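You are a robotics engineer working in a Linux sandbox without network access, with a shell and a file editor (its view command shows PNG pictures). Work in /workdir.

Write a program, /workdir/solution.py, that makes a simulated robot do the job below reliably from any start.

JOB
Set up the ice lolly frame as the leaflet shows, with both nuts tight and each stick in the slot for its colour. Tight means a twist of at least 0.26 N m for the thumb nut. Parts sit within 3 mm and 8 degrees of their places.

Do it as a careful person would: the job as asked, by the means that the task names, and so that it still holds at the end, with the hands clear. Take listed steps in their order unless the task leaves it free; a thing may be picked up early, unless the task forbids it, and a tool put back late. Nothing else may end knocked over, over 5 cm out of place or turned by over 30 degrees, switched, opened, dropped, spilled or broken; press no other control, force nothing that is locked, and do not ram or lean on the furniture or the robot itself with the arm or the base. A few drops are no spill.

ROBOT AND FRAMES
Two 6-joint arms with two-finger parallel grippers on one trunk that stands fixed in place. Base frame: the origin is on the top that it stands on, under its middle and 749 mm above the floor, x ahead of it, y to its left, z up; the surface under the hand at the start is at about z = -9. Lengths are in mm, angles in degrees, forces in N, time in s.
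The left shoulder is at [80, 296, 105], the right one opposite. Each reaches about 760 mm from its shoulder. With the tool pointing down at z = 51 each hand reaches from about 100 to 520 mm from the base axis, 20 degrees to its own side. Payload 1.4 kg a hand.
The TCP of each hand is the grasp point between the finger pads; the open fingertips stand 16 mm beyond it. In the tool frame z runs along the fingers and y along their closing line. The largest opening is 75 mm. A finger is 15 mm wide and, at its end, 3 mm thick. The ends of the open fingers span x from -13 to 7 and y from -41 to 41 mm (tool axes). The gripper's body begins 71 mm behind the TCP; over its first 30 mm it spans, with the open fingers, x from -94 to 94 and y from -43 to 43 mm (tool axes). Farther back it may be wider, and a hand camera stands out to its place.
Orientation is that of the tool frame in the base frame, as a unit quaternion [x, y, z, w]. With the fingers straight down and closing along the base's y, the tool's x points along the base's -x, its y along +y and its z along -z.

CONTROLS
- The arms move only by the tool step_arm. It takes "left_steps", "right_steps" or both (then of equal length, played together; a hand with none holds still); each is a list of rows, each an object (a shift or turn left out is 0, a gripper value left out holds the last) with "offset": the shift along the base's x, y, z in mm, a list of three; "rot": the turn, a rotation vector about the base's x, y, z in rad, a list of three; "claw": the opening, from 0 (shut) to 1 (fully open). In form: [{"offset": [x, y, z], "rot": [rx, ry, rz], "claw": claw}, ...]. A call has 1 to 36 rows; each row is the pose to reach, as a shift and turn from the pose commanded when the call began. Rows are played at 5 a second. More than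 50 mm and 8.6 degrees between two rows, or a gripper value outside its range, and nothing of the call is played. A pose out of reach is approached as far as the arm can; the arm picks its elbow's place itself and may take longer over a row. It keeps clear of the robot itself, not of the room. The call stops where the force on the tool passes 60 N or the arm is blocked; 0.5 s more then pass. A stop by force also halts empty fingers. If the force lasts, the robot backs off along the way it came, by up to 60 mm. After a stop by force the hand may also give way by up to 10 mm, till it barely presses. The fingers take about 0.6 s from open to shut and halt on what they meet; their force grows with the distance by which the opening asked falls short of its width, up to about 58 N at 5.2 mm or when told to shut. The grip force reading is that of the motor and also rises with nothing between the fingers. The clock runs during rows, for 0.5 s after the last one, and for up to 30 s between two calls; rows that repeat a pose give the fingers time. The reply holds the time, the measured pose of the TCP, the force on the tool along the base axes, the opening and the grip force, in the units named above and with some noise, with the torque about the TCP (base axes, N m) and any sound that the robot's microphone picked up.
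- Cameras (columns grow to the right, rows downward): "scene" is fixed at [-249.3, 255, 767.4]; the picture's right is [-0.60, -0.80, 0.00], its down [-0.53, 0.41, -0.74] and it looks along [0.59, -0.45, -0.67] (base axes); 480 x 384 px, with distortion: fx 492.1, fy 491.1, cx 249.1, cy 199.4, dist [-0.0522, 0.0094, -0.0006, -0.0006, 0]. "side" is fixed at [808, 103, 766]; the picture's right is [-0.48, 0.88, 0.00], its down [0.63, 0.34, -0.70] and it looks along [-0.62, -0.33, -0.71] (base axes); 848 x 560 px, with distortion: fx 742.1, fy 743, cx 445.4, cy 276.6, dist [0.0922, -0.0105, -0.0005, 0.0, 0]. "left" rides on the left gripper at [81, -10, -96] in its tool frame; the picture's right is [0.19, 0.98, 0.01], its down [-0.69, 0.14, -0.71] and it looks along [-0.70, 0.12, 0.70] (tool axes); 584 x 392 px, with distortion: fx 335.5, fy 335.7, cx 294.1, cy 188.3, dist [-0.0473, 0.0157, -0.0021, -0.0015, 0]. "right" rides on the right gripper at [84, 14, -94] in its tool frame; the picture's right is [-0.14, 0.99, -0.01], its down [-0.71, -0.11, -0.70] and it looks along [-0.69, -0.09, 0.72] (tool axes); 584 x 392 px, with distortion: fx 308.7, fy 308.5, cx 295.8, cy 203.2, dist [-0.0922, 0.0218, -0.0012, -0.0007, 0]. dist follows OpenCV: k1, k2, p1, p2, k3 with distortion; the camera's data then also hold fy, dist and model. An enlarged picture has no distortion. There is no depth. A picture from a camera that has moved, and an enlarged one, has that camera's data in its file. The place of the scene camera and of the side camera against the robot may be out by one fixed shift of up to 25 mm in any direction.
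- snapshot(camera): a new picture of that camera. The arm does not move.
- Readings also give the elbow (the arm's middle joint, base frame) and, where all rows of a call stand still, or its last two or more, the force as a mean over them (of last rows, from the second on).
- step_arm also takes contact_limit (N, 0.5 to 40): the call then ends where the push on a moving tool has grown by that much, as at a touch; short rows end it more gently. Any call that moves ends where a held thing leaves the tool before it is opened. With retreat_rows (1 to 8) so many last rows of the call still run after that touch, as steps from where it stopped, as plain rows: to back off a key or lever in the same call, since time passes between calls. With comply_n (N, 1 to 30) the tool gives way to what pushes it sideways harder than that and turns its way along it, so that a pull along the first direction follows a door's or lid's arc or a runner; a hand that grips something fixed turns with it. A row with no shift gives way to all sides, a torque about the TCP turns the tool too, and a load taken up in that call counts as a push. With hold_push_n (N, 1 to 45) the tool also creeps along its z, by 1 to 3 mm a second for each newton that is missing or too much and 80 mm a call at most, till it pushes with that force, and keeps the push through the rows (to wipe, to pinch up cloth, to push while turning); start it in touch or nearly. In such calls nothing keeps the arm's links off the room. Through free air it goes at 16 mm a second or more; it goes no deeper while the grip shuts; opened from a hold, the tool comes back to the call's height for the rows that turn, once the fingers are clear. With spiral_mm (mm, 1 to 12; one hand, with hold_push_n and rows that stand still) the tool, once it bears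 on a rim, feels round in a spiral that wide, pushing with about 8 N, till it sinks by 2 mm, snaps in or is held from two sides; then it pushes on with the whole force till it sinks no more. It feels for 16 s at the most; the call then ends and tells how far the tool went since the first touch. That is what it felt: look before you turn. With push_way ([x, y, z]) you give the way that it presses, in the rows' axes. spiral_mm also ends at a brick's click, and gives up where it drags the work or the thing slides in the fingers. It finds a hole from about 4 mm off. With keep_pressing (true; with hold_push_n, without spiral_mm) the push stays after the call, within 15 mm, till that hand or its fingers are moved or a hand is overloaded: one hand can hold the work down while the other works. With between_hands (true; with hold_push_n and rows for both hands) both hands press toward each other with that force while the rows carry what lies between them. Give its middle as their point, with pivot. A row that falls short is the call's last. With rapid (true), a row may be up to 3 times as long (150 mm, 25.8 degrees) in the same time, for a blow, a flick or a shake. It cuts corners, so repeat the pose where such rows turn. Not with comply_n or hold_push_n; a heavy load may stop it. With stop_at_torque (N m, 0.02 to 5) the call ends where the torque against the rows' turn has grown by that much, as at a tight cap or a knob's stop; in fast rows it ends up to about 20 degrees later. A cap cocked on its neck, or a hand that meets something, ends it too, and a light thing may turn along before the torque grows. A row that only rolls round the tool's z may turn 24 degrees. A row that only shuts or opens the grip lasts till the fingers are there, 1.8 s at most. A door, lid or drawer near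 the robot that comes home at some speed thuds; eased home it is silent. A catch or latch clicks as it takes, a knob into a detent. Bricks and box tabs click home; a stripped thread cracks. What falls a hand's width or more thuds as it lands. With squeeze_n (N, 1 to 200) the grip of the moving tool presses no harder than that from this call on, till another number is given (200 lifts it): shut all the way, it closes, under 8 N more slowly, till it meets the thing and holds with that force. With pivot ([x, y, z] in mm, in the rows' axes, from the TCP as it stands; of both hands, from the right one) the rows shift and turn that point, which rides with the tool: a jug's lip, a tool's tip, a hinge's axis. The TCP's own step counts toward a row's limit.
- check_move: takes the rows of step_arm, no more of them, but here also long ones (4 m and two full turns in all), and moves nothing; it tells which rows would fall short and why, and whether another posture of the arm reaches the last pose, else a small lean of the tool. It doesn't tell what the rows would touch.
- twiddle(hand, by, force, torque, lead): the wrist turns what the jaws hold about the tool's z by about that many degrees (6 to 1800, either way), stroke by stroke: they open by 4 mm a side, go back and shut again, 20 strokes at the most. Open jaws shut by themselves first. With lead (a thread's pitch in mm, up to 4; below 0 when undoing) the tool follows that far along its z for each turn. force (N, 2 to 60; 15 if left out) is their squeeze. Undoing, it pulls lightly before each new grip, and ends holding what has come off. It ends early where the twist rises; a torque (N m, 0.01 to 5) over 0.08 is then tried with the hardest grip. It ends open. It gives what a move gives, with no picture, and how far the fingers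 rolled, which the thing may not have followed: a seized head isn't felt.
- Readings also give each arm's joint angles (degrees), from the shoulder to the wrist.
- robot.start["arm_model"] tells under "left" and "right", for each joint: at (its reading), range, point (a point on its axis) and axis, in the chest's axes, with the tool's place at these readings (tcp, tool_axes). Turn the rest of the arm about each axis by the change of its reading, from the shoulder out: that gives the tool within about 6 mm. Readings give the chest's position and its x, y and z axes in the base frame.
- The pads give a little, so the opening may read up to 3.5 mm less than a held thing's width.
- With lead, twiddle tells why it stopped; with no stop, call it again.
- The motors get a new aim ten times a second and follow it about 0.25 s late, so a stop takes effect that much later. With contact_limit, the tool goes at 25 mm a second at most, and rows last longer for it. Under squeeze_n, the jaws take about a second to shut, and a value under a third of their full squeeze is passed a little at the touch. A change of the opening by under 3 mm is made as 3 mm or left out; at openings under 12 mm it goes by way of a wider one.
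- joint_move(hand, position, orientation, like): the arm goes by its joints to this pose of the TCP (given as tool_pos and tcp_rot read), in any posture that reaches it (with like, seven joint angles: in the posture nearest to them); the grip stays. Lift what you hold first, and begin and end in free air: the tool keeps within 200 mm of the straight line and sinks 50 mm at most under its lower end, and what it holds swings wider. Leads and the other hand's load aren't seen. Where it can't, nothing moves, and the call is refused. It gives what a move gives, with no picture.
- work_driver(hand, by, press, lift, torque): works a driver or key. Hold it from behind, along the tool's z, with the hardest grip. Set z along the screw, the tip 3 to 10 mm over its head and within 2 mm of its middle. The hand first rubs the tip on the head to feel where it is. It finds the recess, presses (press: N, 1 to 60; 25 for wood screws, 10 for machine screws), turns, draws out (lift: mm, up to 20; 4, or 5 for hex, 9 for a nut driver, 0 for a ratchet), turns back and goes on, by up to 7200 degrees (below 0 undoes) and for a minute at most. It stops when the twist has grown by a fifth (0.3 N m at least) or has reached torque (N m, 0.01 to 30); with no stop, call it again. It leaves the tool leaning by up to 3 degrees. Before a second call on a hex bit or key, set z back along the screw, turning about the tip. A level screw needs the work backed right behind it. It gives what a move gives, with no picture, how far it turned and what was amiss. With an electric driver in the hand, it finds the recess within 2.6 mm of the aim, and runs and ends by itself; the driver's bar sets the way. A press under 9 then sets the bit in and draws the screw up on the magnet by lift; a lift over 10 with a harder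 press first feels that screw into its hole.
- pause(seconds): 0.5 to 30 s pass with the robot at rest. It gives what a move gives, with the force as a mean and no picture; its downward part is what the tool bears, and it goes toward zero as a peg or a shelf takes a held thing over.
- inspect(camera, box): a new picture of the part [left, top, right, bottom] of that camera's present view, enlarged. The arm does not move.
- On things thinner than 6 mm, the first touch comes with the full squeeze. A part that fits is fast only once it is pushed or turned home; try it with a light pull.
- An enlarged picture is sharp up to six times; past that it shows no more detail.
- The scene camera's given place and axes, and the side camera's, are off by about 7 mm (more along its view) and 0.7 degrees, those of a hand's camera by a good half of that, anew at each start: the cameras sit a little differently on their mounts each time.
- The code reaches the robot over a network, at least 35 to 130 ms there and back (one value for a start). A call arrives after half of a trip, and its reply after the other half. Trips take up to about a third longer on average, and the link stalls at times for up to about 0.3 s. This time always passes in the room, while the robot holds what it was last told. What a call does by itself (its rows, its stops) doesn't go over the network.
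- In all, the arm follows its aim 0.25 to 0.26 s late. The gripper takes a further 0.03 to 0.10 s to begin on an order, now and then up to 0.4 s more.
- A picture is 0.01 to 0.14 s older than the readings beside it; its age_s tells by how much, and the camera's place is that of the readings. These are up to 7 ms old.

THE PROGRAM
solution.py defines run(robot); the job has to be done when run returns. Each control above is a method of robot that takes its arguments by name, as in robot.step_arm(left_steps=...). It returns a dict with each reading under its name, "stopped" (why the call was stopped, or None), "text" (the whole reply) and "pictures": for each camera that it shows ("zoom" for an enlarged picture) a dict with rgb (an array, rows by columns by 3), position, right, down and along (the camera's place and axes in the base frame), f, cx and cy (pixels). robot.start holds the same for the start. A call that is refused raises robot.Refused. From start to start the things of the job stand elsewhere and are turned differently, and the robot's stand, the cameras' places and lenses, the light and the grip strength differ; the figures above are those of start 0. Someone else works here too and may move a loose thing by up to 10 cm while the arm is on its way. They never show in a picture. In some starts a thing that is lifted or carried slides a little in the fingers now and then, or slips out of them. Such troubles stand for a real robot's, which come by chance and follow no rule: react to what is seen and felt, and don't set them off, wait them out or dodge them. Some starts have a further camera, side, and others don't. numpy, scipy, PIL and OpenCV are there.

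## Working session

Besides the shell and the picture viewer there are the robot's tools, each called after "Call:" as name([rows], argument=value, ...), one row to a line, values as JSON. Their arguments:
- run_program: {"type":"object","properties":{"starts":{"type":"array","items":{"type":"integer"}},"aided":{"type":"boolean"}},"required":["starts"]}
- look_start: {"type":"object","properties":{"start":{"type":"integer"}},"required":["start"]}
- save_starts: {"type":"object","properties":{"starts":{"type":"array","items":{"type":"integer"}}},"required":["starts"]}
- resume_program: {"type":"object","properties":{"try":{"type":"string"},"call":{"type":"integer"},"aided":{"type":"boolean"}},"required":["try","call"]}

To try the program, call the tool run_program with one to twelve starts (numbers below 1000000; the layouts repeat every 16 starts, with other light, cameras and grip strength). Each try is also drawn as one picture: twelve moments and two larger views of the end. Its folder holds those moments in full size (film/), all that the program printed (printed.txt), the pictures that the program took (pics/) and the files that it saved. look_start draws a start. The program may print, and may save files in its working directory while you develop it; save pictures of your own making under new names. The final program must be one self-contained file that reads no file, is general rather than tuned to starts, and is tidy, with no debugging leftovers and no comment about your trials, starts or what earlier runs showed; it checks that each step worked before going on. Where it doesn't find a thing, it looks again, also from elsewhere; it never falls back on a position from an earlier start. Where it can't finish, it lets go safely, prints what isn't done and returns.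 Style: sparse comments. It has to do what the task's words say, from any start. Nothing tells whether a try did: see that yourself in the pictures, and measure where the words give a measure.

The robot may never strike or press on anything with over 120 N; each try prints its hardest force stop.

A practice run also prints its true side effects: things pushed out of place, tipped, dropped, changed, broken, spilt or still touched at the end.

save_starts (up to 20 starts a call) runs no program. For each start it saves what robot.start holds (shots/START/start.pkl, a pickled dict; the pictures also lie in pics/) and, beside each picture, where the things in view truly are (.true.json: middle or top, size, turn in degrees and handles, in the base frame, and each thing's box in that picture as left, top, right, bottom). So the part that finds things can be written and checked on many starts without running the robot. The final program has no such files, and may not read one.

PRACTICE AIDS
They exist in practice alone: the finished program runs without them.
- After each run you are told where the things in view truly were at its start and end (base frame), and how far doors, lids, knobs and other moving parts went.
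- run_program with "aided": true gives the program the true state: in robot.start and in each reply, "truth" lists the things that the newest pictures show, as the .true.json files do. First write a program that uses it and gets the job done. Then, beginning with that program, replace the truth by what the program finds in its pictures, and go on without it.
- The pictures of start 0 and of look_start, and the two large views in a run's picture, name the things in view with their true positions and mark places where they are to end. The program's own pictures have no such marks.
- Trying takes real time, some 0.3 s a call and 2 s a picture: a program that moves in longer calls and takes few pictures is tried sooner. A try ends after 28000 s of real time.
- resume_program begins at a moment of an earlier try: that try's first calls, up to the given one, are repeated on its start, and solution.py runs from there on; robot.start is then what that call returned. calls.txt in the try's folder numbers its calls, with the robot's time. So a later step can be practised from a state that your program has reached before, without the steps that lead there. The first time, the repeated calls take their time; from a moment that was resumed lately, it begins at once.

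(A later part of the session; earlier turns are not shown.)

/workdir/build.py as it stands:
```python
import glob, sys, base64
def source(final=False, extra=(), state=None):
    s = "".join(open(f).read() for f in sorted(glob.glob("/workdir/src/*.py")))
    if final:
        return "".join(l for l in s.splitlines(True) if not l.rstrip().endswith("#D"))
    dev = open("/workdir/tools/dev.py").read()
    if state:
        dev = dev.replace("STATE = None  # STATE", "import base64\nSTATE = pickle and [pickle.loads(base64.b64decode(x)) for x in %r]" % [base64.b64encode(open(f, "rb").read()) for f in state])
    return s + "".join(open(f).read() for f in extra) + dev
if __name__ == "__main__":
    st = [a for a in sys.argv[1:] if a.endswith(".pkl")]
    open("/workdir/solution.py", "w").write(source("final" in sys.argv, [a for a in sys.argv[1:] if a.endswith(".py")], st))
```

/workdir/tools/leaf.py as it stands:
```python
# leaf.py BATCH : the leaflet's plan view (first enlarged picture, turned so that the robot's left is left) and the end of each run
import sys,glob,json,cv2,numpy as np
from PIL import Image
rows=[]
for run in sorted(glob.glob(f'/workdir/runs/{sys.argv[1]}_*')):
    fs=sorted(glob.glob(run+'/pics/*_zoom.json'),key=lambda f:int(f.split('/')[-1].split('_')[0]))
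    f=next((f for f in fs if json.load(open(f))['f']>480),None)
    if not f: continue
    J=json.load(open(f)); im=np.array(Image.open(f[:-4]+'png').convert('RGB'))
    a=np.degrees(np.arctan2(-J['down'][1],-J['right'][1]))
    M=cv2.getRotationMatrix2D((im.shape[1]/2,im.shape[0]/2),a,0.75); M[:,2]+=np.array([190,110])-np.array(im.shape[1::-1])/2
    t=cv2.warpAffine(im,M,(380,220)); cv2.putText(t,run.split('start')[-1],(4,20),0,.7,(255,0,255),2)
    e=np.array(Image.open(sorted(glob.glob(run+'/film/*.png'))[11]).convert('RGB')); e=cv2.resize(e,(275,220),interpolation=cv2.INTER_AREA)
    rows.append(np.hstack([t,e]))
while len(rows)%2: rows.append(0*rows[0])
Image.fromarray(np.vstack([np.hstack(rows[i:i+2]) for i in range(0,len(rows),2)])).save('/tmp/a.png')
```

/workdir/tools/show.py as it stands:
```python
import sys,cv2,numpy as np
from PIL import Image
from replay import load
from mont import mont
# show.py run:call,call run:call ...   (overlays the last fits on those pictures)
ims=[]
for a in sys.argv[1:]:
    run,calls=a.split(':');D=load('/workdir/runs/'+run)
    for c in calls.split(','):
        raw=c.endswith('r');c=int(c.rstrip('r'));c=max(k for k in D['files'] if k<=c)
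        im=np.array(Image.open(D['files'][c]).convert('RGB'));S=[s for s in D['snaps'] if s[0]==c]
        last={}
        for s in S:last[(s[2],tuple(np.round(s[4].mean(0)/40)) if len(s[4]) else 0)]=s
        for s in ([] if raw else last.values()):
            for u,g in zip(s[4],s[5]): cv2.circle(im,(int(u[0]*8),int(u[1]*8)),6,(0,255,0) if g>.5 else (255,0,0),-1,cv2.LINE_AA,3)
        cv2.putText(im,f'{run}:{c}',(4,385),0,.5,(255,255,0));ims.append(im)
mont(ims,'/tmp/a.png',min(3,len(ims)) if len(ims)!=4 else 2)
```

Call:
resume_program(try="051_start320", call=729, aided=true)

```text
start 320: the program ran to its end; ended at 1337 s after 69 calls; force stops 0; side effects: none; picture: runs/054_start320/film.png
truly, at the start (base frame, mm): mould stand middle [349.0, -218.0, 46.0], turned -89.0 degrees; mould rack middle [203.0, -227.0, -4.0], turned -84.0 degrees; slotted cover middle [434.0, -215.0, -4.0], turned -90.0 degrees; lolly mould middle [214.0, -19.0, 28.0], turned -81.0 degrees; green stick middle [303.0, -448.0, 45.0], turned -87.0 degrees; lolly mould middle [349.0, 108.0, 28.0], turned -114.0 degrees; yellow stick middle [368.0, -445.0, 45.0], turned -87.0 degrees; lolly mould middle [285.0, -28.0, 28.0], turned -116.0 degrees; red stick middle [237.0, -452.0, 45.0], turned -87.0 degrees; lolly mould middle [205.0, 52.0, 28.0], turned -73.0 degrees; red stick middle [270.0, -450.0, 45.0], turned -87.0 degrees; lolly mould middle [444.0, -14.0, 28.0], turned -90.0 degrees; yellow stick middle [401.0, -443.0, 45.0], turned -87.0 degrees; lolly mould middle [394.0, 45.0, 28.0], turned -108.0 degrees; green stick middle [335.0, -446.0, 45.0], turned -87.0 degrees; thumb nut middle [378.0, -523.0, -1.0], turned -75.0 degrees
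truly, at the end (base frame, mm): mould stand middle [346.0, -218.0, 46.0], turned -91.0 degrees; mould rack middle [345.0, -219.0, 58.0], turned -91.0 degrees; slotted cover middle [346.0, -216.0, 84.0], turned -92.0 degrees; lolly mould middle [343.0, -320.0, 42.0], turned -87.0 degrees; green stick middle [348.0, -127.0, 77.0], turned -92.0 degrees; lolly mould middle [347.0, -119.0, 42.0], turned -115.0 degrees; yellow stick middle [344.0, -277.0, 77.0], turned -92.0 degrees; lolly mould middle [344.0, -279.0, 42.0], turned -113.0 degrees; red stick middle [346.0, -237.0, 77.0], turned -91.0 degrees; lolly mould middle [345.0, -238.0, 42.0], turned -74.0 degrees; red stick middle [347.0, -197.0, 77.0], turned -91.0 degrees; lolly mould middle [347.0, -158.0, 42.0], turned -95.0 degrees; yellow stick middle [347.0, -156.0, 77.0], turned -91.0 degrees; lolly mould middle [346.0, -198.0, 42.0], turned -102.0 degrees; green stick middle [343.0, -318.0, 77.0], turned -92.0 degrees; thumb nut middle [343.0, -356.0, 97.0], turned -68.0 degrees
Stopped: the green stick is wedged beside its slot. Not done: stick (1).
```

```bash
cd /workdir && export OMP_NUM_THREADS=1 && python3 build.py && df -h /workdir | tail -1
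```

```text
/dev/vda        252G   13G   69G  16% /
```

Call:
run_program(starts=[353,57,139,136,307,319], aided=true)

```text
start 353: the program ran to its end; ended at 1300 s after 937 calls; force stops 0; side effects: none; picture: runs/055_start353/film.png
truly, at the start (base frame, mm): mould stand middle [336.0, -172.0, 51.0], turned -87.0 degrees; mould rack middle [199.0, -177.0, 0.0], turned -99.0 degrees; slotted cover middle [438.0, -169.0, 0.0], turned -88.0 degrees; lolly mould middle [181.0, 10.0, 33.0], turned -83.0 degrees; red stick middle [253.0, -411.0, 50.0], turned -85.0 degrees; lolly mould middle [100.0, 53.0, 33.0], turned -74.0 degrees; green stick middle [319.0, -406.0, 50.0], turned -85.0 degrees; lolly mould middle [264.0, 21.0, 33.0], turned -97.0 degrees; yellow stick middle [384.0, -400.0, 50.0], turned -85.0 degrees; lolly mould middle [180.0, 79.0, 33.0], turned -94.0 degrees; yellow stick middle [417.0, -398.0, 50.0], turned -85.0 degrees; lolly mould middle [341.0, 31.0, 33.0], turned -77.0 degrees; green stick middle [351.0, -403.0, 50.0], turned -85.0 degrees; lolly mould middle [423.0, 36.0, 33.0], turned -58.0 degrees; red stick middle [286.0, -409.0, 50.0], turned -85.0 degrees; thumb nut middle [108.0, -467.0, 3.0], turned -92.0 degrees
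truly, at the end (base frame, mm): mould stand middle [336.0, -172.0, 51.0], turned -88.0 degrees; mould rack middle [336.0, -173.0, 62.0], turned -88.0 degrees; slotted cover middle [335.0, -173.0, 88.0], turned -88.0 degrees; lolly mould middle [339.0, -274.0, 46.0], turned -91.0 degrees; red stick middle [331.0, -72.0, 81.0], turned -87.0 degrees; lolly mould middle [334.0, -153.0, 46.0], turned -82.0 degrees; green stick middle [333.0, -112.0, 81.0], turned -87.0 degrees; lolly mould middle [338.0, -234.0, 46.0], turned -98.0 degrees; yellow stick middle [336.0, -193.0, 81.0], turned -88.0 degrees; lolly mould middle [336.0, -193.0, 46.0], turned -89.0 degrees; yellow stick middle [334.0, -152.0, 81.0], turned -87.0 degrees; lolly mould middle [332.0, -112.0, 46.0], turned -81.0 degrees; green stick middle [338.0, -234.0, 81.0], turned -87.0 degrees; lolly mould middle [330.0, -71.0, 46.0], turned -58.0 degrees; red stick middle [339.0, -274.0, 81.0], turned -87.0 degrees; thumb nut middle [330.0, -34.0, 101.0], turned 117.0 degrees
The frame is set up.

start 57: the program ran to its end; ended at 1279 s after 889 calls; force stops 0; side effects: none; picture: runs/055_start57/film.png
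truly, at the start (base frame, mm): mould stand middle [335.0, -181.0, 48.0], turned -81.0 degrees; mould rack middle [244.0, -174.0, -2.0], turned -79.0 degrees; slotted cover middle [420.0, -159.0, -2.0], turned -82.0 degrees; lolly mould middle [204.0, 14.0, 30.0], turned -87.0 degrees; red stick middle [240.0, -389.0, 47.0], turned -90.0 degrees; lolly mould middle [111.0, -45.0, 30.0], turned -94.0 degrees; green stick middle [305.0, -389.0, 47.0], turned -90.0 degrees; lolly mould middle [292.0, 19.0, 30.0], turned -73.0 degrees; yellow stick middle [369.0, -390.0, 47.0], turned -90.0 degrees; lolly mould middle [246.0, 113.0, 30.0], turned -73.0 degrees; yellow stick middle [402.0, -390.0, 47.0], turned -90.0 degrees; lolly mould middle [414.0, 51.0, 30.0], turned -110.0 degrees; green stick middle [337.0, -389.0, 47.0], turned -90.0 degrees; lolly mould middle [311.0, 110.0, 30.0], turned -77.0 degrees; red stick middle [272.0, -389.0, 47.0], turned -90.0 degrees; thumb nut middle [160.0, -398.0, 1.0], turned -51.0 degrees
truly, at the end (base frame, mm): mould stand middle [335.0, -181.0, 48.0], turned -81.0 degrees; mould rack middle [335.0, -180.0, 59.0], turned -81.0 degrees; slotted cover middle [334.0, -180.0, 85.0], turned -81.0 degrees; lolly mould middle [342.0, -239.0, 44.0], turned -85.0 degrees; red stick middle [320.0, -82.0, 78.0], turned -81.0 degrees; lolly mould middle [349.0, -279.0, 44.0], turned -96.0 degrees; green stick middle [325.0, -121.0, 78.0], turned -81.0 degrees; lolly mould middle [337.0, -199.0, 44.0], turned -87.0 degrees; yellow stick middle [337.0, -200.0, 78.0], turned -81.0 degrees; lolly mould middle [331.0, -160.0, 44.0], turned -75.0 degrees; yellow stick middle [331.0, -161.0, 78.0], turned -81.0 degrees; lolly mould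 middle [319.0, -81.0, 44.0], turned -100.0 degrees; green stick middle [343.0, -239.0, 78.0], turned -81.0 degrees; lolly mould middle [325.0, -121.0, 44.0], turned -87.0 degrees; red stick middle [349.0, -279.0, 78.0], turned -81.0 degrees; thumb nut middle [356.0, -315.0, 97.0], turned 18.0 degrees
The frame is set up.

start 139: the program ran to its end; ended at 1410 s after 985 calls; force stops 0; side effects: none; picture: runs/055_start139/film.png
truly, at the start (base frame, mm): mould stand middle [329.0, -212.0, 44.0], turned -92.0 degrees; mould rack middle [188.0, -213.0, -5.0], turned -106.0 degrees; slotted cover middle [422.0, -223.0, -5.0], turned -92.0 degrees; lolly mould middle [82.0, -135.0, 26.0], turned -84.0 degrees; red stick middle [70.0, -438.0, 43.0], turned -93.0 degrees; lolly mould middle [163.0, 21.0, 26.0], turned -108.0 degrees; green stick middle [136.0, -442.0, 43.0], turned -93.0 degrees; lolly mould middle [267.0, -24.0, 26.0], turned -114.0 degrees; yellow stick middle [197.0, -446.0, 43.0], turned -93.0 degrees; lolly mould middle [296.0, 61.0, 26.0], turned -89.0 degrees; yellow stick middle [229.0, -447.0, 43.0], turned -93.0 degrees; lolly mould middle [351.0, -20.0, 26.0], turned -100.0 degrees; green stick middle [165.0, -444.0, 43.0], turned -93.0 degrees; lolly mould middle [415.0, -32.0, 26.0], turned -78.0 degrees; red stick middle [102.0, -440.0, 43.0], turned -93.0 degrees; thumb nut middle [165.0, -515.0, -2.0], turned -129.0 degrees
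truly, at the end (base frame, mm): mould stand middle [329.0, -212.0, 44.0], turned -92.0 degrees; mould rack middle [329.0, -212.0, 55.0], turned -92.0 degrees; slotted cover middle [329.0, -212.0, 80.0], turned -92.0 degrees; lolly mould middle [325.0, -309.0, 39.0], turned -87.0 degrees; red stick middle [325.0, -309.0, 73.0], turned -93.0 degrees; lolly mould middle [326.0, -271.0, 39.0], turned -112.0 degrees; green stick middle [326.0, -270.0, 73.0], turned -92.0 degrees; lolly mould middle [327.0, -231.0, 39.0], turned -117.0 degrees; yellow stick middle [328.0, -231.0, 73.0], turned -92.0 degrees; lolly mould middle [330.0, -153.0, 39.0], turned -94.0 degrees; yellow stick middle [329.0, -192.0, 73.0], turned -92.0 degrees; lolly mould middle [329.0, -192.0, 39.0], turned -105.0 degrees; green stick middle [330.0, -153.0, 73.0], turned -92.0 degrees; lolly mould middle [331.0, -114.0, 39.0], turned -74.0 degrees; red stick middle [331.0, -115.0, 73.0], turned -92.0 degrees; thumb nut middle [334.0, -79.0, 92.0], turned -169.0 degrees
The frame is set up.

start 136: the program ran to its end; ended at 1269 s after 801 calls; force stops 0; side effects: none; picture: runs/055_start136/film.png
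truly, at the start (base frame, mm): mould stand middle [318.0, -206.0, 49.0], turned -89.0 degrees; mould rack middle [205.0, -213.0, -4.0], turned -82.0 degrees; slotted cover middle [438.0, -159.0, -4.0], turned -85.0 degrees; lolly mould middle [202.0, -14.0, 30.0], turned -92.0 degrees; red stick middle [282.0, -431.0, 48.0], turned -81.0 degrees; lolly mould middle [103.0, -10.0, 30.0], turned -84.0 degrees; green stick middle [350.0, -420.0, 48.0], turned -81.0 degrees; lolly mould middle [272.0, 4.0, 30.0], turned -83.0 degrees; yellow stick middle [419.0, -410.0, 48.0], turned -81.0 degrees; lolly mould middle [206.0, 63.0, 30.0], turned -94.0 degrees; yellow stick middle [453.0, -405.0, 48.0], turned -81.0 degrees; lolly mould middle [348.0, -6.0, 30.0], turned -87.0 degrees; green stick middle [385.0, -415.0, 48.0], turned -81.0 degrees; lolly mould middle [291.0, 84.0, 30.0], turned -72.0 degrees; red stick middle [316.0, -426.0, 48.0], turned -81.0 degrees; thumb nut middle [244.0, -513.0, -1.0], turned -95.0 degrees
truly, at the end (base frame, mm): mould stand middle [311.0, -208.0, 49.0], turned -93.0 degrees; mould rack middle [310.0, -208.0, 61.0], turned -92.0 degrees; slotted cover middle [310.0, -207.0, 89.0], turned -92.0 degrees; lolly mould middle [305.0, -315.0, 44.0], turned -98.0 degrees; red stick middle [314.0, -100.0, 82.0], turned -92.0 degrees; lolly mould middle [307.0, -273.0, 44.0], turned -76.0 degrees; green stick middle [312.0, -143.0, 82.0], turned -92.0 degrees; lolly mould middle [311.0, -188.0, 44.0], turned -80.0 degrees; yellow stick middle [309.0, -228.0, 82.0], turned -93.0 degrees; lolly mould middle [310.0, -230.0, 44.0], turned -96.0 degrees; yellow stick middle [311.0, -186.0, 82.0], turned -93.0 degrees; lolly mould middle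 [313.0, -145.0, 44.0], turned -98.0 degrees; green stick middle [307.0, -271.0, 82.0], turned -92.0 degrees; lolly mould middle [314.0, -102.0, 44.0], turned -74.0 degrees; red stick middle [305.0, -314.0, 82.0], turned -93.0 degrees; thumb nut middle [317.0, -62.0, 102.0], turned 64.0 degrees
The frame is set up.

start 307: the program ran to its end; ended at 1304 s after 813 calls; force stops 0; side effects: none; picture: runs/055_start307/film.png
truly, at the start (base frame, mm): mould stand middle [353.0, 108.0, 48.0], turned -106.0 degrees; mould rack middle [227.0, 152.0, -2.0], turned -110.0 degrees; slotted cover middle [446.0, 101.0, -2.0], turned -102.0 degrees; lolly mould middle [246.0, 366.0, 30.0], turned -114.0 degrees; red stick middle [194.0, -61.0, 46.0], turned -104.0 degrees; lolly mould middle [163.0, 368.0, 30.0], turned -127.0 degrees; green stick middle [257.0, -77.0, 46.0], turned -104.0 degrees; lolly mould middle [499.0, 304.0, 30.0], turned -112.0 degrees; yellow stick middle [320.0, -92.0, 46.0], turned -104.0 degrees; lolly mould middle [353.0, 335.0, 30.0], turned -74.0 degrees; yellow stick middle [351.0, -100.0, 46.0], turned -104.0 degrees; lolly mould middle [425.0, 300.0, 30.0], turned -117.0 degrees; green stick middle [288.0, -85.0, 46.0], turned -104.0 degrees; lolly mould middle [414.0, 388.0, 30.0], turned -83.0 degrees; red stick middle [226.0, -69.0, 46.0], turned -104.0 degrees; thumb nut middle [94.0, -75.0, 1.0], turned -116.0 degrees
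truly, at the end (base frame, mm): mould stand middle [352.0, 109.0, 48.0], turned -106.0 degrees; mould rack middle [352.0, 108.0, 59.0], turned -106.0 degrees; slotted cover middle [352.0, 109.0, 84.0], turned -106.0 degrees; lolly mould middle [325.0, 12.0, 43.0], turned -142.0 degrees; red stick middle [379.0, 205.0, 78.0], turned -106.0 degrees; lolly mould middle [367.0, 166.0, 43.0], turned -159.0 degrees; green stick middle [368.0, 167.0, 78.0], turned -106.0 degrees; lolly mould middle [378.0, 204.0, 43.0], turned -102.0 degrees; yellow stick middle [358.0, 129.0, 78.0], turned -106.0 degrees; lolly mould middle [336.0, 51.0, 43.0], turned -93.0 degrees; yellow stick middle [346.0, 90.0, 78.0], turned -106.0 degrees; lolly mould middle [346.0, 88.0, 43.0], turned -135.0 degrees; green stick middle [335.0, 52.0, 78.0], turned -106.0 degrees; lolly mould middle [357.0, 127.0, 43.0], turned -109.0 degrees; red stick middle [324.0, 14.0, 78.0], turned -106.0 degrees; thumb nut middle [390.0, 239.0, 97.0], turned -162.0 degrees
The frame is set up.

start 319: the program ran to its end; ended at 1480 s after 1003 calls; force stops 0; side effects: none; picture: runs/055_start319/film.png
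truly, at the start (base frame, mm): mould stand middle [321.0, 146.0, 54.0], turned -97.0 degrees; mould rack middle [201.0, 157.0, -2.0], turned -99.0 degrees; slotted cover middle [425.0, 136.0, -2.0], turned -97.0 degrees; lolly mould middle [230.0, 366.0, 34.0], turned -80.0 degrees; green stick middle [269.0, -65.0, 52.0], turned -96.0 degrees; lolly mould middle [189.0, 463.0, 34.0], turned -101.0 degrees; yellow stick middle [342.0, -73.0, 52.0], turned -96.0 degrees; lolly mould middle [291.0, 357.0, 34.0], turned -95.0 degrees; red stick middle [197.0, -57.0, 52.0], turned -96.0 degrees; lolly mould middle [322.0, 458.0, 34.0], turned -92.0 degrees; red stick middle [233.0, -61.0, 52.0], turned -96.0 degrees; lolly mould middle [430.0, 346.0, 34.0], turned -110.0 degrees; yellow stick middle [378.0, -77.0, 52.0], turned -96.0 degrees; lolly mould middle [367.0, 384.0, 34.0], turned -97.0 degrees; green stick middle [306.0, -69.0, 52.0], turned -96.0 degrees; thumb nut middle [148.0, -116.0, 1.0], turned -101.0 degrees
truly, at the end (base frame, mm): mould stand middle [319.0, 151.0, 54.0], turned -100.0 degrees; mould rack middle [319.0, 151.0, 66.0], turned -100.0 degrees; slotted cover middle [318.0, 151.0, 95.0], turned -100.0 degrees; lolly mould middle [308.0, 85.0, 49.0], turned -106.0 degrees; green stick middle [338.0, 261.0, 88.0], turned -100.0 degrees; lolly mould middle [332.0, 218.0, 49.0], turned -121.0 degrees; yellow stick middle [330.0, 217.0, 88.0], turned -101.0 degrees; lolly mould middle [299.0, 41.0, 49.0], turned -120.0 degrees; red stick middle [321.0, 173.0, 88.0], turned -101.0 degrees; lolly mould middle [323.0, 173.0, 49.0], turned -113.0 degrees; red stick middle [313.0, 129.0, 88.0], turned -100.0 degrees; lolly mould middle [338.0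, 261.0, 49.0], turned -122.0 degrees; yellow stick middle [306.0, 85.0, 88.0], turned -100.0 degrees; lolly mould middle [316.0, 129.0, 49.0], turned -123.0 degrees; green stick middle [297.0, 41.0, 88.0], turned -100.0 degrees; thumb nut middle [292.0, 0.0, 109.0], turned -85.0 degrees
The frame is set up.
```

```bash
cd /workdir && export OMP_NUM_THREADS=1; for r in runs/055_*; do echo == $r; grep -c TROUBLE $r/notes.txt; grep TROUBLE $r/notes.txt | cut -c1-120; grep reached $r/notes.txt | awk '{printf "%s:%s/%s ", $1,$3,$4}'; echo; grep " seated" $r/notes.txt | tail -6 | cut -c1-100; done; python3 tools/leaf.py 055
```

```text
== runs/055_start136
0
494:0.20/None 581:0.57/stand 603:0.54/None 
770    seated 0.91 [-0.02  0.2  -1.02 -0.17 -0.08  1.16]
776    seated 0.95 [-0.49 -0.63 -0.16  0.05 -0.18 -0.23]
782    seated 0.87 [-0.35 -0.28 -0.3  -0.63  0.58 -0.65]
788    seated 0.92 [ 0.04  0.18 -0.93 -0.01 -0.06 -0.98]
794    seated 0.94 [-0.25 -0.37 -0.93 -0.13  0.1  -0.06]
800    seated 0.91 [-0.33  0.63  0.36  0.19  0.2   0.24]
== runs/055_start139
1
56 TROUBLE Lost the rack is not where it should be
482:0.21/None 627:0.37/pads 688:0.45/pads 722:0.34/pads 777:0.44/pads 
954    seated 0.93 [-0.37 -0.3  -0.55  0.06 -0.04 -0.47]
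960    seated 0.95 [ 0.05 -0.13 -0.71  0.06 -0.03 -1.29]
966    seated 0.93 [-0.29 -0.04 -0.1   0.09  0.44 -0.13]
972    seated 0.86 [-0.09  0.24 -0.28  0.33  0.24 -0.22]
978    seated 0.94 [-0.3  -0.2  -0.43  0.17  0.04 -0.34]
984    seated 0.93 [ 0.15 -0.14 -1.05 -0.02  0.16 -1.16]
== runs/055_start307
0
506:0.23/None 563:0.09/None 603:0.62/None 623:0.58/None 
782    seated 0.92 [-0.22 -0.57 -0.28 -0.02  0.29 -0.27]
788    seated 0.90 [-0.85  1.33  1.05 -0.08  0.09 -0.44]
794    seated 0.88 [ 0.2  -0.11 -0.85 -0.11  0.31  0.01]
800    seated 0.89 [ 0.58 -0.27 -0.87 -0.04  0.02  0.25]
806    seated 0.92 [-0.22  0.15 -0.52  0.07  0.07 -0.13]
812    seated 0.91 [-0.01  0.44 -0.52  0.13 -0.34 -2.03]
== runs/055_start319
1
767 TROUBLE Trouble the nut does not get tight
443:0.23/None 549:0.37/pads 566:0.55/None 582:0.13/stand 593:0.06/stand 604:0/pads 615:0.14/stand 626:0/pads 637:0.06/stand 648:0/pads 663:0.27/stand 674:0/pads 685:0.15/stand 696:0/pads 707:0.11/stand 718:0/pads 731:0.23/stand 742:0/pads 755:0.23/stand 766:0/pads 785:0.23/pads 810:0.52/stand 
972    seated 0.89 [-0.11 -0.66  0.74 -0.09 -0.12 -0.37]
978    seated 0.92 [ 0.08  0.39  1.22  0.15 -0.1  -0.91]
984    seated 0.91 [-0.74 -0.17 -0.28 -0.08  0.15 -0.42]
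990    seated 0.93 [-0.46 -0.17 -0.74  0.02  0.16 -0.16]
996    seated 0.86 [ 0.24  0.28 -0.07  0.24  0.28  0.33]
1002    seated 0.93 [-0.65  0.57  0.18 -0.21 -0.14  0.31]
== runs/055_start353
0
471:0.20/None 548:0.12/None 577:0.22/pads 624:0.58/None 660:0.30/pads 699:0.34/pads 744:0.56/None 
906    seated 0.86 [-0.53 -0.84 -0.53 -0.11  0.19 -0.51]
912    seated 0.66 [ 0.76 -0.33 -0.7  -0.92 -0.09  0.47]
918    seated 0.93 [-0.63  0.66 -0.1  -0.   -0.03  0.26]
924    seated 0.95 [-0.62  0.55 -0.27  0.21  0.18  0.33]
930    seated 0.90 [ 0.73 -0.64 -1.48  0.14 -0.04 -0.13]
936    seated 0.92 [-0.38 -0.17  0.04  0.35 -0.18 -0.14]
== runs/055_start57
1
249 TROUBLE Lost the nut is not where it should be
461:0.21/None 526:0.15/None 630:0.43/pads 659:0.14/None 693:0.44/pads 
858    seated 0.92 [ 0.38 -0.31 -0.29 -0.21  0.2   0.63]
864    seated 0.91 [-0.55  0.59 -0.21 -0.11 -0.11  0.14]
870    seated 0.94 [ 0.25 -0.27 -0.76  0.   -0.32  0.14]
876    seated 0.95 [-0.06  0.07 -0.43  0.02  0.13  0.15]
882    seated 0.95 [-0.39 -0.02 -0.12  0.14 -0.1   0.25]
888    seated 0.77 [ 0.26  0.39 -1.13 -0.44  0.14 -0.48]
```

View /tmp/a.png

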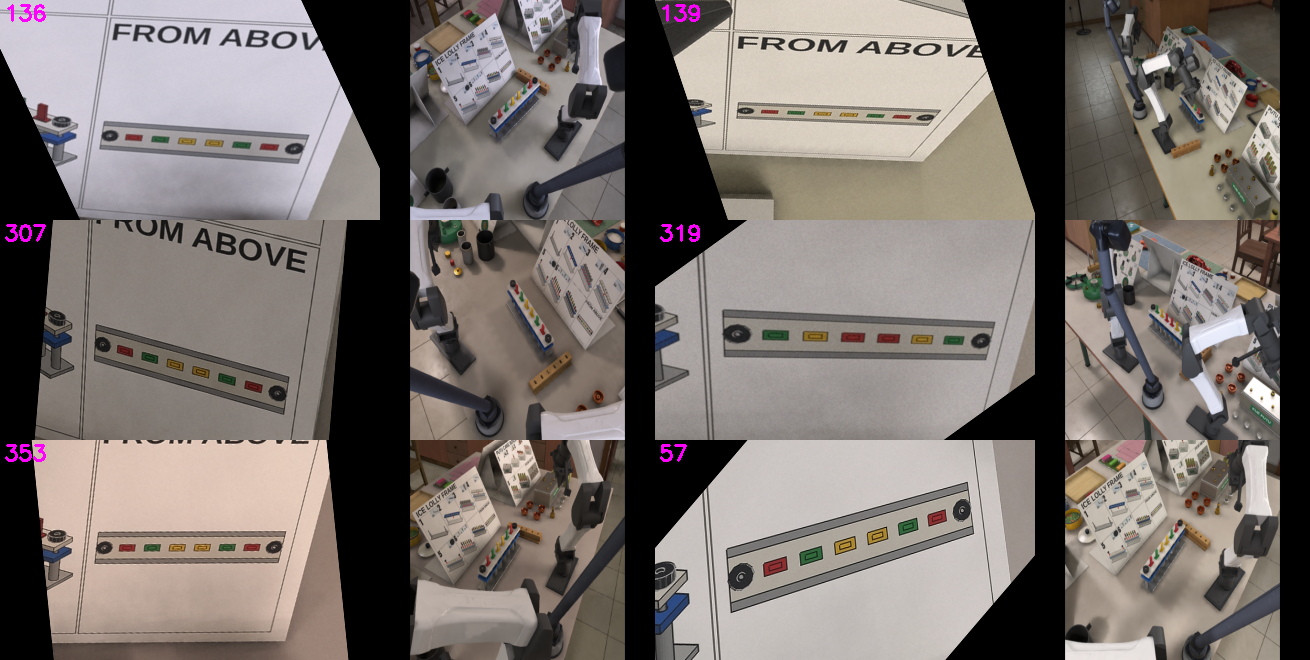

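```bash
cd /workdir && awk '$1>=500 && $1<=815' runs/055_start319/notes.txt | cut -c1-170 | grep -v TRUE | head -170
```

```text
500    tighten 6.00 20 [-0.1  -0.7  23.2   0.09 -0.13  0.16] -0.01 4.47 0.82 4.48
502    tighten 7.50 20 [-0.6   0.   21.7   0.1  -0.08  0.18] 0.06 4.40 0.77 6.16
504    tighten 9.00 20 [-1.5   0.2  22.6   0.   -0.12  0.21] -0.04 3.84 0.71 7.45
506    tighten 10.50 20 [-1.1   0.4  20.9  -0.01 -0.1   0.19] 0.10 4.10 1.28 8.93
508    tighten 12.00 20 [-1.2   0.5  22.9   0.15 -0.08  0.2 ] 0.49 4.52 1.08 10.51
510    tighten 13.50 20 [-1.6   0.3  22.2   0.12 -0.12  0.19] 0.11 4.36 1.19 11.83
512    tighten 15.00 20 [-1.    0.9  22.9   0.05 -0.09  0.21] 0.10 4.68 1.35 13.25
514    tighten 16.50 20 [-1.2  -0.2  22.1   0.13 -0.05  0.21] 0.18 4.73 1.31 14.98
516    tighten 18.00 20 [-0.9   0.4  22.1   0.05 -0.01  0.19] 0.10 4.25 1.41 16.13
518    tighten 19.50 20 [-1.4  -1.1  22.6   0.1  -0.01  0.26] 0.49 4.46 1.48 17.92
520    tighten 21.00 20 [-0.6  -0.1  22.7   0.12 -0.03  0.21] 0.25 4.78 1.55 19.02
522    tighten 22.50 20 [-0.6  -1.   22.6   0.11 -0.02  0.28] 0.59 4.39 1.26 20.82
524    tighten 24.00 20 [-0.1  -1.4  22.4   0.24  0.03  0.29] 0.45 4.40 1.37 22.00
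526    tighten 25.50 20 [-0.9   0.6  22.    0.17 -0.03  0.24] 0.56 4.23 1.80 23.57
528    tighten 27.00 20 [-1.4   1.1  21.6   0.07 -0.06  0.25] 0.46 3.95 1.82 24.97
530    tighten 28.50 20 [-0.6   0.1  21.9   0.14 -0.01  0.27] 0.46 4.42 1.78 26.30
532    tighten 30.00 20 [-0.9   0.8  22.2   0.17  0.    0.28] 0.25 4.20 2.19 27.66
534    tighten 31.50 20 [-0.3  -0.5  21.9   0.21 -0.01  0.28] 0.17 4.71 2.51 29.34
536    tighten 33.00 20 [ 0.4  -0.1  22.9   0.15 -0.01  0.25] 0.07 4.50 2.57 30.67
538    tighten 34.50 20 [-1.3  -0.1  21.2   0.2  -0.08  0.3 ] 0.11 4.24 2.63 32.39
540    tighten 36.00 20 [-1.2   0.8  22.2   0.15 -0.07  0.35] 0.13 4.55 2.50 33.42
542    tighten 37.50 20 [ 0.1  -1.6  22.5   0.14 -0.03  0.33] 0.07 4.53 2.80 34.95
544    tighten 39.00 20 [ 0.6  -2.4  22.4   0.17 -0.06  0.38] 0.07 4.66 3.16 36.55
546    tighten 40.50 20 [-0.8  -0.1  21.1   0.24 -0.03  0.36] -0.02 4.63 2.86 37.91
548    tighten 42.00 20 [-0.8   0.   20.9   0.25 -0.03  0.4 ] -0.22 4.97 3.51 38.99
549    reached 0.37 pads
552    nut 0.91 [-0.51 -0.28  0.03]
554    stroke 0.06 -0.07 True 27.70 [-0.07  0.44  0.49 -0.08 -0.03  0.05]
559    tighten 1.50 12 [-0.6   2.   12.7   0.01  0.01  0.21] 0.11 1.82 -1.34 -0.01
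561    tighten 3.00 12 [-1.   -0.5  12.3   0.16  0.11  0.43] -0.03 1.71 0.01 0.26
563    tighten 4.50 12 [-1.2  -0.3  13.3   0.07  0.03  0.56] -0.10 1.74 -0.82 1.12
565    tighten 6.00 12 [-0.6   1.8  12.    0.03  0.02  0.53] -0.20 1.93 -0.74 2.19
566    reached 0.55 None
569 CHECKPOINT 569
571    nut 0.77 [-1.04  0.19  0.49]
574    nut 0.93 [-0.17  0.24 -0.  ]
576    stroke 0.08 0.38 True 27.70 [-0.2  -0.15 -0.04 -0.03 -0.04  0.  ]
581    tighten 1.50 20 [-0.2  -0.5  22.8  -0.04 -0.11  0.16] -2.08 3.67 -3.08 0.18
582    reached 0.13 stand
585    nut 0.87 [-0.31  0.   -0.02]
587    stroke -0.04 0.35 True 27.30 [ 0.84  0.21  0.47  0.   -0.07  0.  ]
592    tighten 1.50 29 [-1.   -0.7  27.1  -0.24 -0.09  0.08] -1.97 7.00 -3.20 0.56
593    reached 0.06 stand
596    nut 0.91 [ 0.45 -0.14 -0.12]
598    stroke -0.06 0.23 True 27.30 [-0.59  0.17 -0.09  0.08 -0.16 -0.03]
603    tighten 1.50 38 [ 1.1  -1.6  29.4  -0.35 -0.16  0.14] -1.32 11.15 4.64 0.77
604    reached 0 pads
607    nut 0.90 [0.66 0.69 0.15]
609    stroke 0.07 0.37 True 27.30 [-0.55 -0.3  -0.4  -0.06  0.04  0.  ]
614    tighten 1.50 30 [ 0.9  -1.4  27.4  -0.14 -0.12  0.17] -1.86 6.79 -2.76 0.51
615    reached 0.14 stand
618    nut 0.91 [ 0.07 -0.22  0.11]
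620    stroke -0.09 0.48 True 27.30 [ 0.59  0.25  0.61  0.02 -0.06  0.06]
625    tighten 1.50 38 [-1.6  -2.3  29.6  -0.27 -0.41  0.12] -1.78 11.09 4.39 0.93
626    reached 0 pads
629    nut 0.90 [-0.08  0.07 -0.13]
631    stroke 0.10 0.35 True 27.30 [ 0.51  0.2  -0.1  -0.01  0.08  0.  ]
636    tighten 1.50 30 [-0.3  -1.   26.3  -0.18 -0.12  0.08] -2.04 7.92 -1.61 0.44
637    reached 0.06 stand
640    nut 0.86 [-0.08 -0.08 -0.11]
642    stroke -0.06 0.23 True 27.30 [-0.36  0.02 -0.25 -0.1   0.08 -0.02]
647    tighten 1.50 38 [ 0.   -2.5  28.7  -0.28 -0.28  0.1 ] -1.31 10.35 4.01 0.87
648    reached 0 pads
651    nut 0.87 [ 0.77  0.32 -0.1 ]
653    stroke 0.00 0.13 True 27.30 [-0.45  0.29 -0.24 -0.13  0.06 -0.02]
658    tighten 1.50 30 [ 0.1  -2.   27.5  -0.19 -0.18  0.09] -0.92 6.75 0.33 0.46
660    tighten 3.00 30 [-0.7  -0.8  26.6  -0.23 -0.14  0.22] -1.35 7.20 1.03 1.29
662    tighten 4.50 30 [ 1.1  -0.8  25.7  -0.28 -0.02  0.31] -1.60 7.23 0.96 2.29
663    reached 0.27 stand
666    nut 0.87 [ 0.42 -0.65  0.11]
668    stroke 0.22 0.24 True 27.30 [ 0.47  0.44  0.44 -0.15  0.06 -0.1 ]
673    tighten 1.50 38 [ 2.   -4.   29.4   0.06 -0.18  0.14] -0.84 10.95 0.51 0.71
674    reached 0 pads
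677    nut 0.87 [0.06 0.73 0.12]
679    stroke 0.13 0.36 True 27.30 [0.24 0.17 0.53 0.05 0.   0.  ]
684    tighten 1.50 30 [ 2.   -1.3  27.2  -0.2  -0.16  0.19] -2.15 6.79 -3.24 0.57
685    reached 0.15 stand
688    nut 0.85 [-0.2  -0.02 -0.19]
690    stroke 0.01 0.16 True 27.70 [ 0.63  0.11  0.43 -0.11  0.21 -0.09]
695    tighten 1.50 38 [-0.7  -1.6  27.5  -0.35 -0.26  0.16] 0.04 11.13 4.13 0.80
696    reached 0 pads
699    nut 0.83 [1.87 0.6  0.37]
701    stroke 0.22 0.53 True 27.70 [-0.1  -0.19 -0.24 -0.03  0.13 -0.04]
706    tighten 1.50 30 [ 0.3   0.2  27.5  -0.26 -0.12  0.14] -2.16 6.71 -3.84 0.35
707    reached 0.11 stand
710    nut 0.84 [ 0.39  0.12 -0.18]
712    stroke 0.33 0.35 True 27.70 [ 0.16  0.07  0.15 -0.03 -0.09  0.02]
717    tighten 1.50 38 [ 0.9  -1.8  28.3  -0.27 -0.27  0.14] -0.59 10.91 4.03 0.79
718    reached 0 pads
721    nut 0.86 [ 0.17 -0.37  0.08]
723    stroke -0.10 0.42 True 27.70 [-0.32  0.06 -0.23 -0.05  0.1  -0.05]
728    tighten 1.50 30 [ 2.1  -1.   27.6  -0.2  -0.07  0.12] -1.14 6.79 0.85 0.40
730    tighten 3.00 30 [-1.1  -2.2  24.1  -0.17 -0.28  0.29] -1.84 7.00 0.75 1.06
731    reached 0.23 stand
734    nut 0.85 [ 0.4   0.13 -0.26]
736    stroke 0.20 0.15 True 27.70 [ 0.3   0.02 -0.08 -0.05 -0.04  0.01]
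741    tighten 1.50 38 [-0.4  -1.5  29.7  -0.21 -0.25  0.11] -0.26 10.79 3.58 0.55
742    reached 0 pads
745    nut 0.90 [-0.18 -0.16  0.17]
747    stroke -0.01 0.32 True 27.70 [-0.59  0.2  -0.32  0.08 -0.1   0.01]
752    tighten 1.50 30 [-1.1  -0.6  26.4  -0.12 -0.22  0.18] -1.34 6.66 -0.02 0.31
754    tighten 3.00 30 [-0.8  -0.1  25.6  -0.21 -0.26  0.28] -1.81 7.01 0.80 1.56
755    reached 0.23 stand
758    nut 0.85 [ 0.88 -0.37  0.07]
760    stroke 0.02 0.38 True 27.70 [-0.21  0.06  0.01  0.07 -0.1  -0.01]
765    tighten 1.50 38 [-1.8  -3.   27.9  -0.09 -0.36  0.12] 0.16 10.89 3.39 0.93
766    reached 0 pads
767 TROUBLE Trouble the nut does not get tight
770    nut 0.91 [0.82 0.39 0.15]
773    nut 0.85 [-0.03  0.4  -0.09]
775    stroke 0.31 0.44 True 27.70 [-0.47 -0.37  0.04  0.06 -0.13 -0.02]
780    tighten 1.50 20 [-0.2  -0.8  21.4   0.04 -0.13  0.18] 0.60 3.29 0.21 0.24
782    tighten 3.00 20 [-0.4  -1.4  20.1   0.01 -0.04  0.28] 0.24 3.05 1.79 1.16
784    tighten 4.50 20 [-0.5   0.7  20.5  -0.14  0.    0.34] 0.94 3.40 3.95 2.26
785    reached 0.23 pads
788    nut 0.83 [ 0.3  -0.37 -0.23]
790    stroke 0.25 0.20 True 27.70 [-1.72  0.14  0.16 -0.13  0.18 -0.13]
795    tighten 1.50 12 [-1.    0.6  14.6  -0.06  0.14  0.15] -0.60 1.31 -3.81 0.41
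797    tighten 3.00 12 [-1.3  -1.1  12.7  -0.04  0.    0.3 ] -0.74 1.43 -3.54 1.00
799    tighten 4.50 12 [-0.8  -1.4  12.3  -0.06 -0.03  0.38] -0.67 1.57 -3.54 2.15
801    tighten 6.00 12 [-1.8  -0.2  12.5  -0.11  0.08  0.43] -0.50 1.70 -3.66 3.39
803    tighten 7.50 12 [-2.5  -0.3  11.7   0.03  0.    0.48] -0.35 1.84 -0.61 4.44
805    tighten 9.00 12 [-0.9  -1.9  11.7   0.09  0.03  0.54] -0.77 1.90 -0.95 5.75
807    tighten 10.50 12 [-1.5  -1.   12.8  -0.08  0.14  0.5 ] -0.92 1.96 -0.89 6.94
809    tighten 12.00 12 [-1.   -0.9  12.5   0.01  0.14  0.54] -1.90 2.08 -0.85 8.56
810    reached 0.52 stand
```

```bash
cd /workdir && export OMP_NUM_THREADS=1 && python3 tools/show.py 055_start319:578,581,592,603,548,559 && cat src/c_vision.py | sed -n '95,300p'
```

```text
        profile = sum(cv2.remap(image, np.float32(grid + shift * along[:, None]), None, cv2.INTER_LINEAR,
                                borderMode=cv2.BORDER_REPLICATE) for shift in (-1.2, 0, 1.2)) / 3
        slope = norm(gaussian_filter1d(profile, 1.5, axis=1, order=1), axis=2)
        before, peak, after = slope[:, :-2], slope[:, 1:-1], slope[:, 2:]
        near = steps[1:-1] / np.hypot(reach, 1.5 * slack)[:, None]
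        merit = np.sqrt(peak) * np.exp(-near ** 2) * ((peak > before) & (peak >= after) & (peak > 1.3) & (abs(near) < 1.3))
        found = np.flatnonzero(merit.max(1) > 0)
        best = merit.argmax(1)[found]
        a, b, c = before[found, best], peak[found, best], after[found, best]
        offset = steps[best + 1] + 0.25 * (a - c) / (a - 2 * b + c)
        return found, pixels[found] + offset[:, None] * normals[found], normals[found], np.hypot(0.25, slack[found])

    def residuals(self, points, pixels, normals, spread, reach=0):
        """Robustly weighted misses of matched points, and their slopes against a shift of each point."""
        now, depth = self.project(points)
        miss = ((now - pixels) * normals).sum(1)
        slope = np.c_[self.f * normals, -((now - self.centre) * normals).sum(1)] / depth[:, None] @ self.pose[:3, :3].T
        weight = 0.4 / spread / np.sqrt(1 + miss ** 2 / (spread ** 2 + (reach / 3) ** 2))
        return miss * weight, slope * weight[:, None]


def about(origin, points, slope):
    """Slopes against a shift and a turn about the origin."""
    return np.c_[slope, np.radians(np.cross(points - origin, slope))]


class World:
    """What stands on the table, and how it is told from pictures."""

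    def __init__(self):
        self.things, self.scale = [], 1.0
        self.random = np.random.default_rng(1)

    def all(self, kind):
        return [thing for thing in self.things if thing.kind == kind]

    def size(self, thing):
        return 1.0 if thing.kind == "leaflet" else self.scale

    def placing(self, thing):
        return thing.pose @ np.diag([self.size(thing)] * 3 + [1])

    def corners(self, thing):
        return carry(self.placing(thing), np.vstack([solid.corners for solid in thing.solids]))

    def middle(self, thing):
        return self.corners(thing).mean(0)

    def rests(self, kind):
        return [frame(rest[:3, 3] * (self.scale - 1)) @ rest for rest, _ in RESTS[kind]]

    def level(self, thing):
        """Lays a thing squarely on the table if it nearly lies so; tells whether it does."""
        for rest in self.rests(thing.kind):
            middle, top = self.middle(thing), thing.pose[:3, :3] @ rest[2, :3]
            turn = np.degrees(np.cross(top, (0, 0, 1)))
            pose = frame(middle, turn) @ frame(-middle) @ thing.pose
            if top[2] > 0 and norm(turn) < (1.5 if thing.kind in PLATES else 3 + lean(rest) / 12) and (pose - rest)[2, 3] < 3.5:
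                thing.pose = up((rest - pose)[2, 3]) @ pose
                return True
        return False

    def hidden(self, eye, points, things, grow):
        hidden = np.zeros(len(points), bool)
        for thing in things:
            local = carry(inv(self.placing(thing)), np.vstack([eye, points]))
            for solid in thing.solids:
                hidden |= solid.hides(local[0], local[1:], grow)
        return hidden

    def outline(self, view, thing, alone=False):
        """The edge samples that the view should show of a thing and of what rests on it."""
        parts = [thing] + [t for t in self.things if t.base is thing and not alone]
        return np.vstack([self.own_outline(view, part, self.things) for part in parts])

    def own_outline(self, view, thing, others):
        eye, placing = view.pose[:3, 3], self.placing(thing)
        edges = np.vstack([solid.edges(carry(inv(placing), [eye])[0]) for solid in thing.solids] + thing.marks)
        edges = np.c_[carry(placing, edges[:, :3]), edges[:, 3:6] @ thing.pose[:3, :3].T, edges[:, 6]]
        pixels = view.project(edges[:, :3])[0]
        edges = edges[view.inside(pixels) & ~(view.at(view.glare, pixels) & (edges[:, 6] == RULED))]
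        if len(edges):
            edges = edges[~(view.behind_hand(edges[:, :3]) | self.hidden(eye, edges[:, :3], [thing], -0.1))]
            edges = edges[~self.hidden(eye, edges[:, :3], [other for other in others if other is not thing], 0.8)]
        return edges

    def best_views(self, views, thing, count):
        return sorted(views, key=lambda view: -len(self.outline(view, thing)) / norm((view.pose - thing.pose)[:3, 3]))[:count]

    def quality(self, views, thing):
        """The share of a thing's outline that the views bear out; None if they hardly show its place."""
        marks = np.concatenate([view.agreement(self.outline(view, thing), 2) for view in views])
        return marks.mean() if len(marks) >= 20 else None

    def out_of_step(self, view, thing):
        """Tells whether a plate's end belies its pose, as when each hole has been matched with its neighbour."""
        edges = self.outline(view, thing)
        end = (abs(carry(inv(self.placing(thing)), edges[:, :3])[:, 0]) > 130) & (abs(edges[:, 3:6] @ thing.pose[:3, 0]) < 0.99)
        return end.sum() > 10 and view.agreement(edges[end], 2).mean() < GLIMPSED

    def search(self, clouds, pivot, root):
        """The motion, about the pivot and within the spread given by root, that best lays samples on edges."""
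        clouds = [(view, self.random.permutation(edges)[:max(50, 170 // len(clouds))]) for view, edges in clouds]

        def moves(z):
            return pivot @ twist(z @ root.T) @ inv(pivot)

        def score(z, reach):
            move = moves(z)
            marks = np.concatenate([view.agreement(edges, reach, move) for view, edges in clouds], -1)
            return marks.mean(-1) - 0.003 * (z ** 2).sum(-1)

        drift = 1000 * np.concatenate([view.trace(edges, moves(np.eye(6) / 1000))[0] - view.trace(edges)[0]
                                       for view, edges in clouds], 1)
        ways, gains, _ = np.linalg.svd(drift.reshape(6, -1) / np.sqrt(drift.shape[1]), full_matrices=False)
        reach = 3.0
        while (count := np.maximum(1, 6 * gains / reach).prod()) > 3000:
            reach *= 1.2
        z = np.vstack([np.zeros(6), 1.3 * self.random.normal(size=(int(100 + 2 * count), 6)) * (gains > reach / 6) @ ways.T])
        marks = score(z, 1.5 * reach)
        marks[0] = 1
        keep = int(np.clip(count / 20, 6, 60))
        while reach > 0.7:
            z = z[np.argsort(-marks)[:keep]]
            steps = self.random.normal(size=(len(z), 36, 6)) * np.minimum(0.4, 0.45 * reach / (gains + 1e-6)) @ ways.T
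            steps[:, 0] = 0
            marks = score(z[:, None] + steps, max(2, 1.2 * reach))
            z, marks = z + steps[np.arange(len(z)), marks.argmax(1)], marks.max(1)
            reach, keep = 0.72 * reach, max(4, int(0.7 * keep))
        return moves(z[marks.argmax()])

    def fit(self, views, thing, spread, pivot=None, alone=False):
        """Moves a thing to where the views show it, within the spread of shifts and turns about the pivot."""
        pivot, prior, spread = thing.pose if pivot is None else pivot, thing.pose, np.array(spread, float)
        clouds = [(view, edges) for view in views if len(edges := self.outline(view, thing)) >= 8]
        if not clouds:
            return 0
        thing.pose = self.search(clouds, pivot, np.diag(spread)) @ prior
        axes = np.kron(np.eye(2), pivot[:3, :3])
        for reach in (3.5, 2.5, 1.5):
            matches = []
            for view, _ in clouds:
                if len(edges := self.outline(view, thing, alone)):
                    found, *seen = view.match(edges, reach)
                    matches.append((view, carry(inv(thing.pose), edges[found, :3]), seen))
            for _ in range(4):
                x = untwist(inv(pivot) @ thing.pose @ inv(prior) @ pivot)
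                curve, pull = np.diag(spread ** -2), x / spread ** 2
                for view, local, seen in matches:
                    points = carry(thing.pose, local)
                    miss, slope = view.residuals(points, *seen, reach)
                    slope = about((pivot @ twist(x))[:3, 3], points, slope) @ axes
                    curve, pull = curve + slope.T @ slope, pull + slope.T @ miss
                thing.pose = pivot @ twist(x - np.linalg.solve(curve, pull)) @ inv(pivot) @ prior
        thing.sd = np.sqrt(np.diag(inv(curve)))  #D
        return self.quality(views, thing) or 0

    def fit_around(self, views, thing, spread):
        """Fits about the thing's middle; where its pattern repeats, also at the neighbouring matches."""
        pitch, fits = 100.6 if thing.kind == "leaflet" else 42 * self.scale, []
        steps = (0,) if thing.kind in SMALL else (0, -1, 1, -2, 2)
        for thing.pose in thing.pose @ frame(np.outer(steps, (pitch, 0, 0))):
            pivot = frame(self.middle(thing), (0, 0, heading(thing.pose[:3, 0])))
            fits.append((self.fit(views, thing, spread, pivot), thing.pose))
        quality, thing.pose = max(fits, key=first)
        return quality

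    def tint(self, views, thing):
        """How far the views show a stick's colour where it should be; 1 for other things."""
        if not thing.colour:
            return 1
        spine = carry(self.placing(thing), [(0, 0, z) for z in range(40, 100, 5)])
        return min(1, 0.25 + max(float(view.at(view.paint[thing.colour], view.project(spine)[0]).mean()) for view in views))

    def confirm(self, views, thing):
        """The quality of a small part's pose in views that may disagree a little."""
        pose, marks = thing.pose, []
        for view in views:
            marks.append(self.fit([view], thing, (1.2, 1.2, 1.2, 0.7, 0.7, 0.7), frame(self.middle(thing))))
            thing.pose = pose
        return max(np.mean(marks) - 0.08, self.quality(views, thing) or 0) * self.tint(views, thing)

    def scan(self, view, thing, places, attitudes):
        """Likenesses of a thing that the view's edges suggest within 30 mm of the places, in any of the attitudes."""
        steps = np.arange(-30, 30, 3)
        moves, found = frame([(x, y, 0) for x in steps for y in steps]), []
        for place in places:
            best = (0, None)
            for pose in frame(place) @ attitudes:
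                edges = self.own_outline(view, Thing(thing.kind, pose), [])
                if len(edges) >= 25:
                    marks = view.agreement(self.random.permutation(edges)[:60], 4, moves).mean(1)
                    likeness = Thing(thing.kind, moves[marks.argmax()] @ pose, thing.colour)
                    best = max(best, (marks.max() * self.tint([view], likeness), likeness), key=first)
            if best[0] > 0.45:
                marks = view.agreement(self.own_outline(view, best[1], self.things), 4)
                found.append((marks.sum() / (len(marks) + 20), best[1]))
        return [likeness for mark, likeness in sorted(found, key=first, reverse=True) if mark > 0.3]

    def spots(self, views, kind, colour, grid):
        """Places on the grid where the views show the dark or coloured patch of a small part, best first."""
        total, count = np.zeros(grid.shape[:2]), np.zeros(grid.shape[:2])
        if kind == "stick":
            inner, outer = np.array([(0, 0, z) for z in range(46, 104, 5)]), np.array([(0, 0, z) for z in (24, 112, 118)])
        else:
            z, r_in, r_out = (77, 9, 16.5) if kind == "mould" else (13, 9, 24)
```

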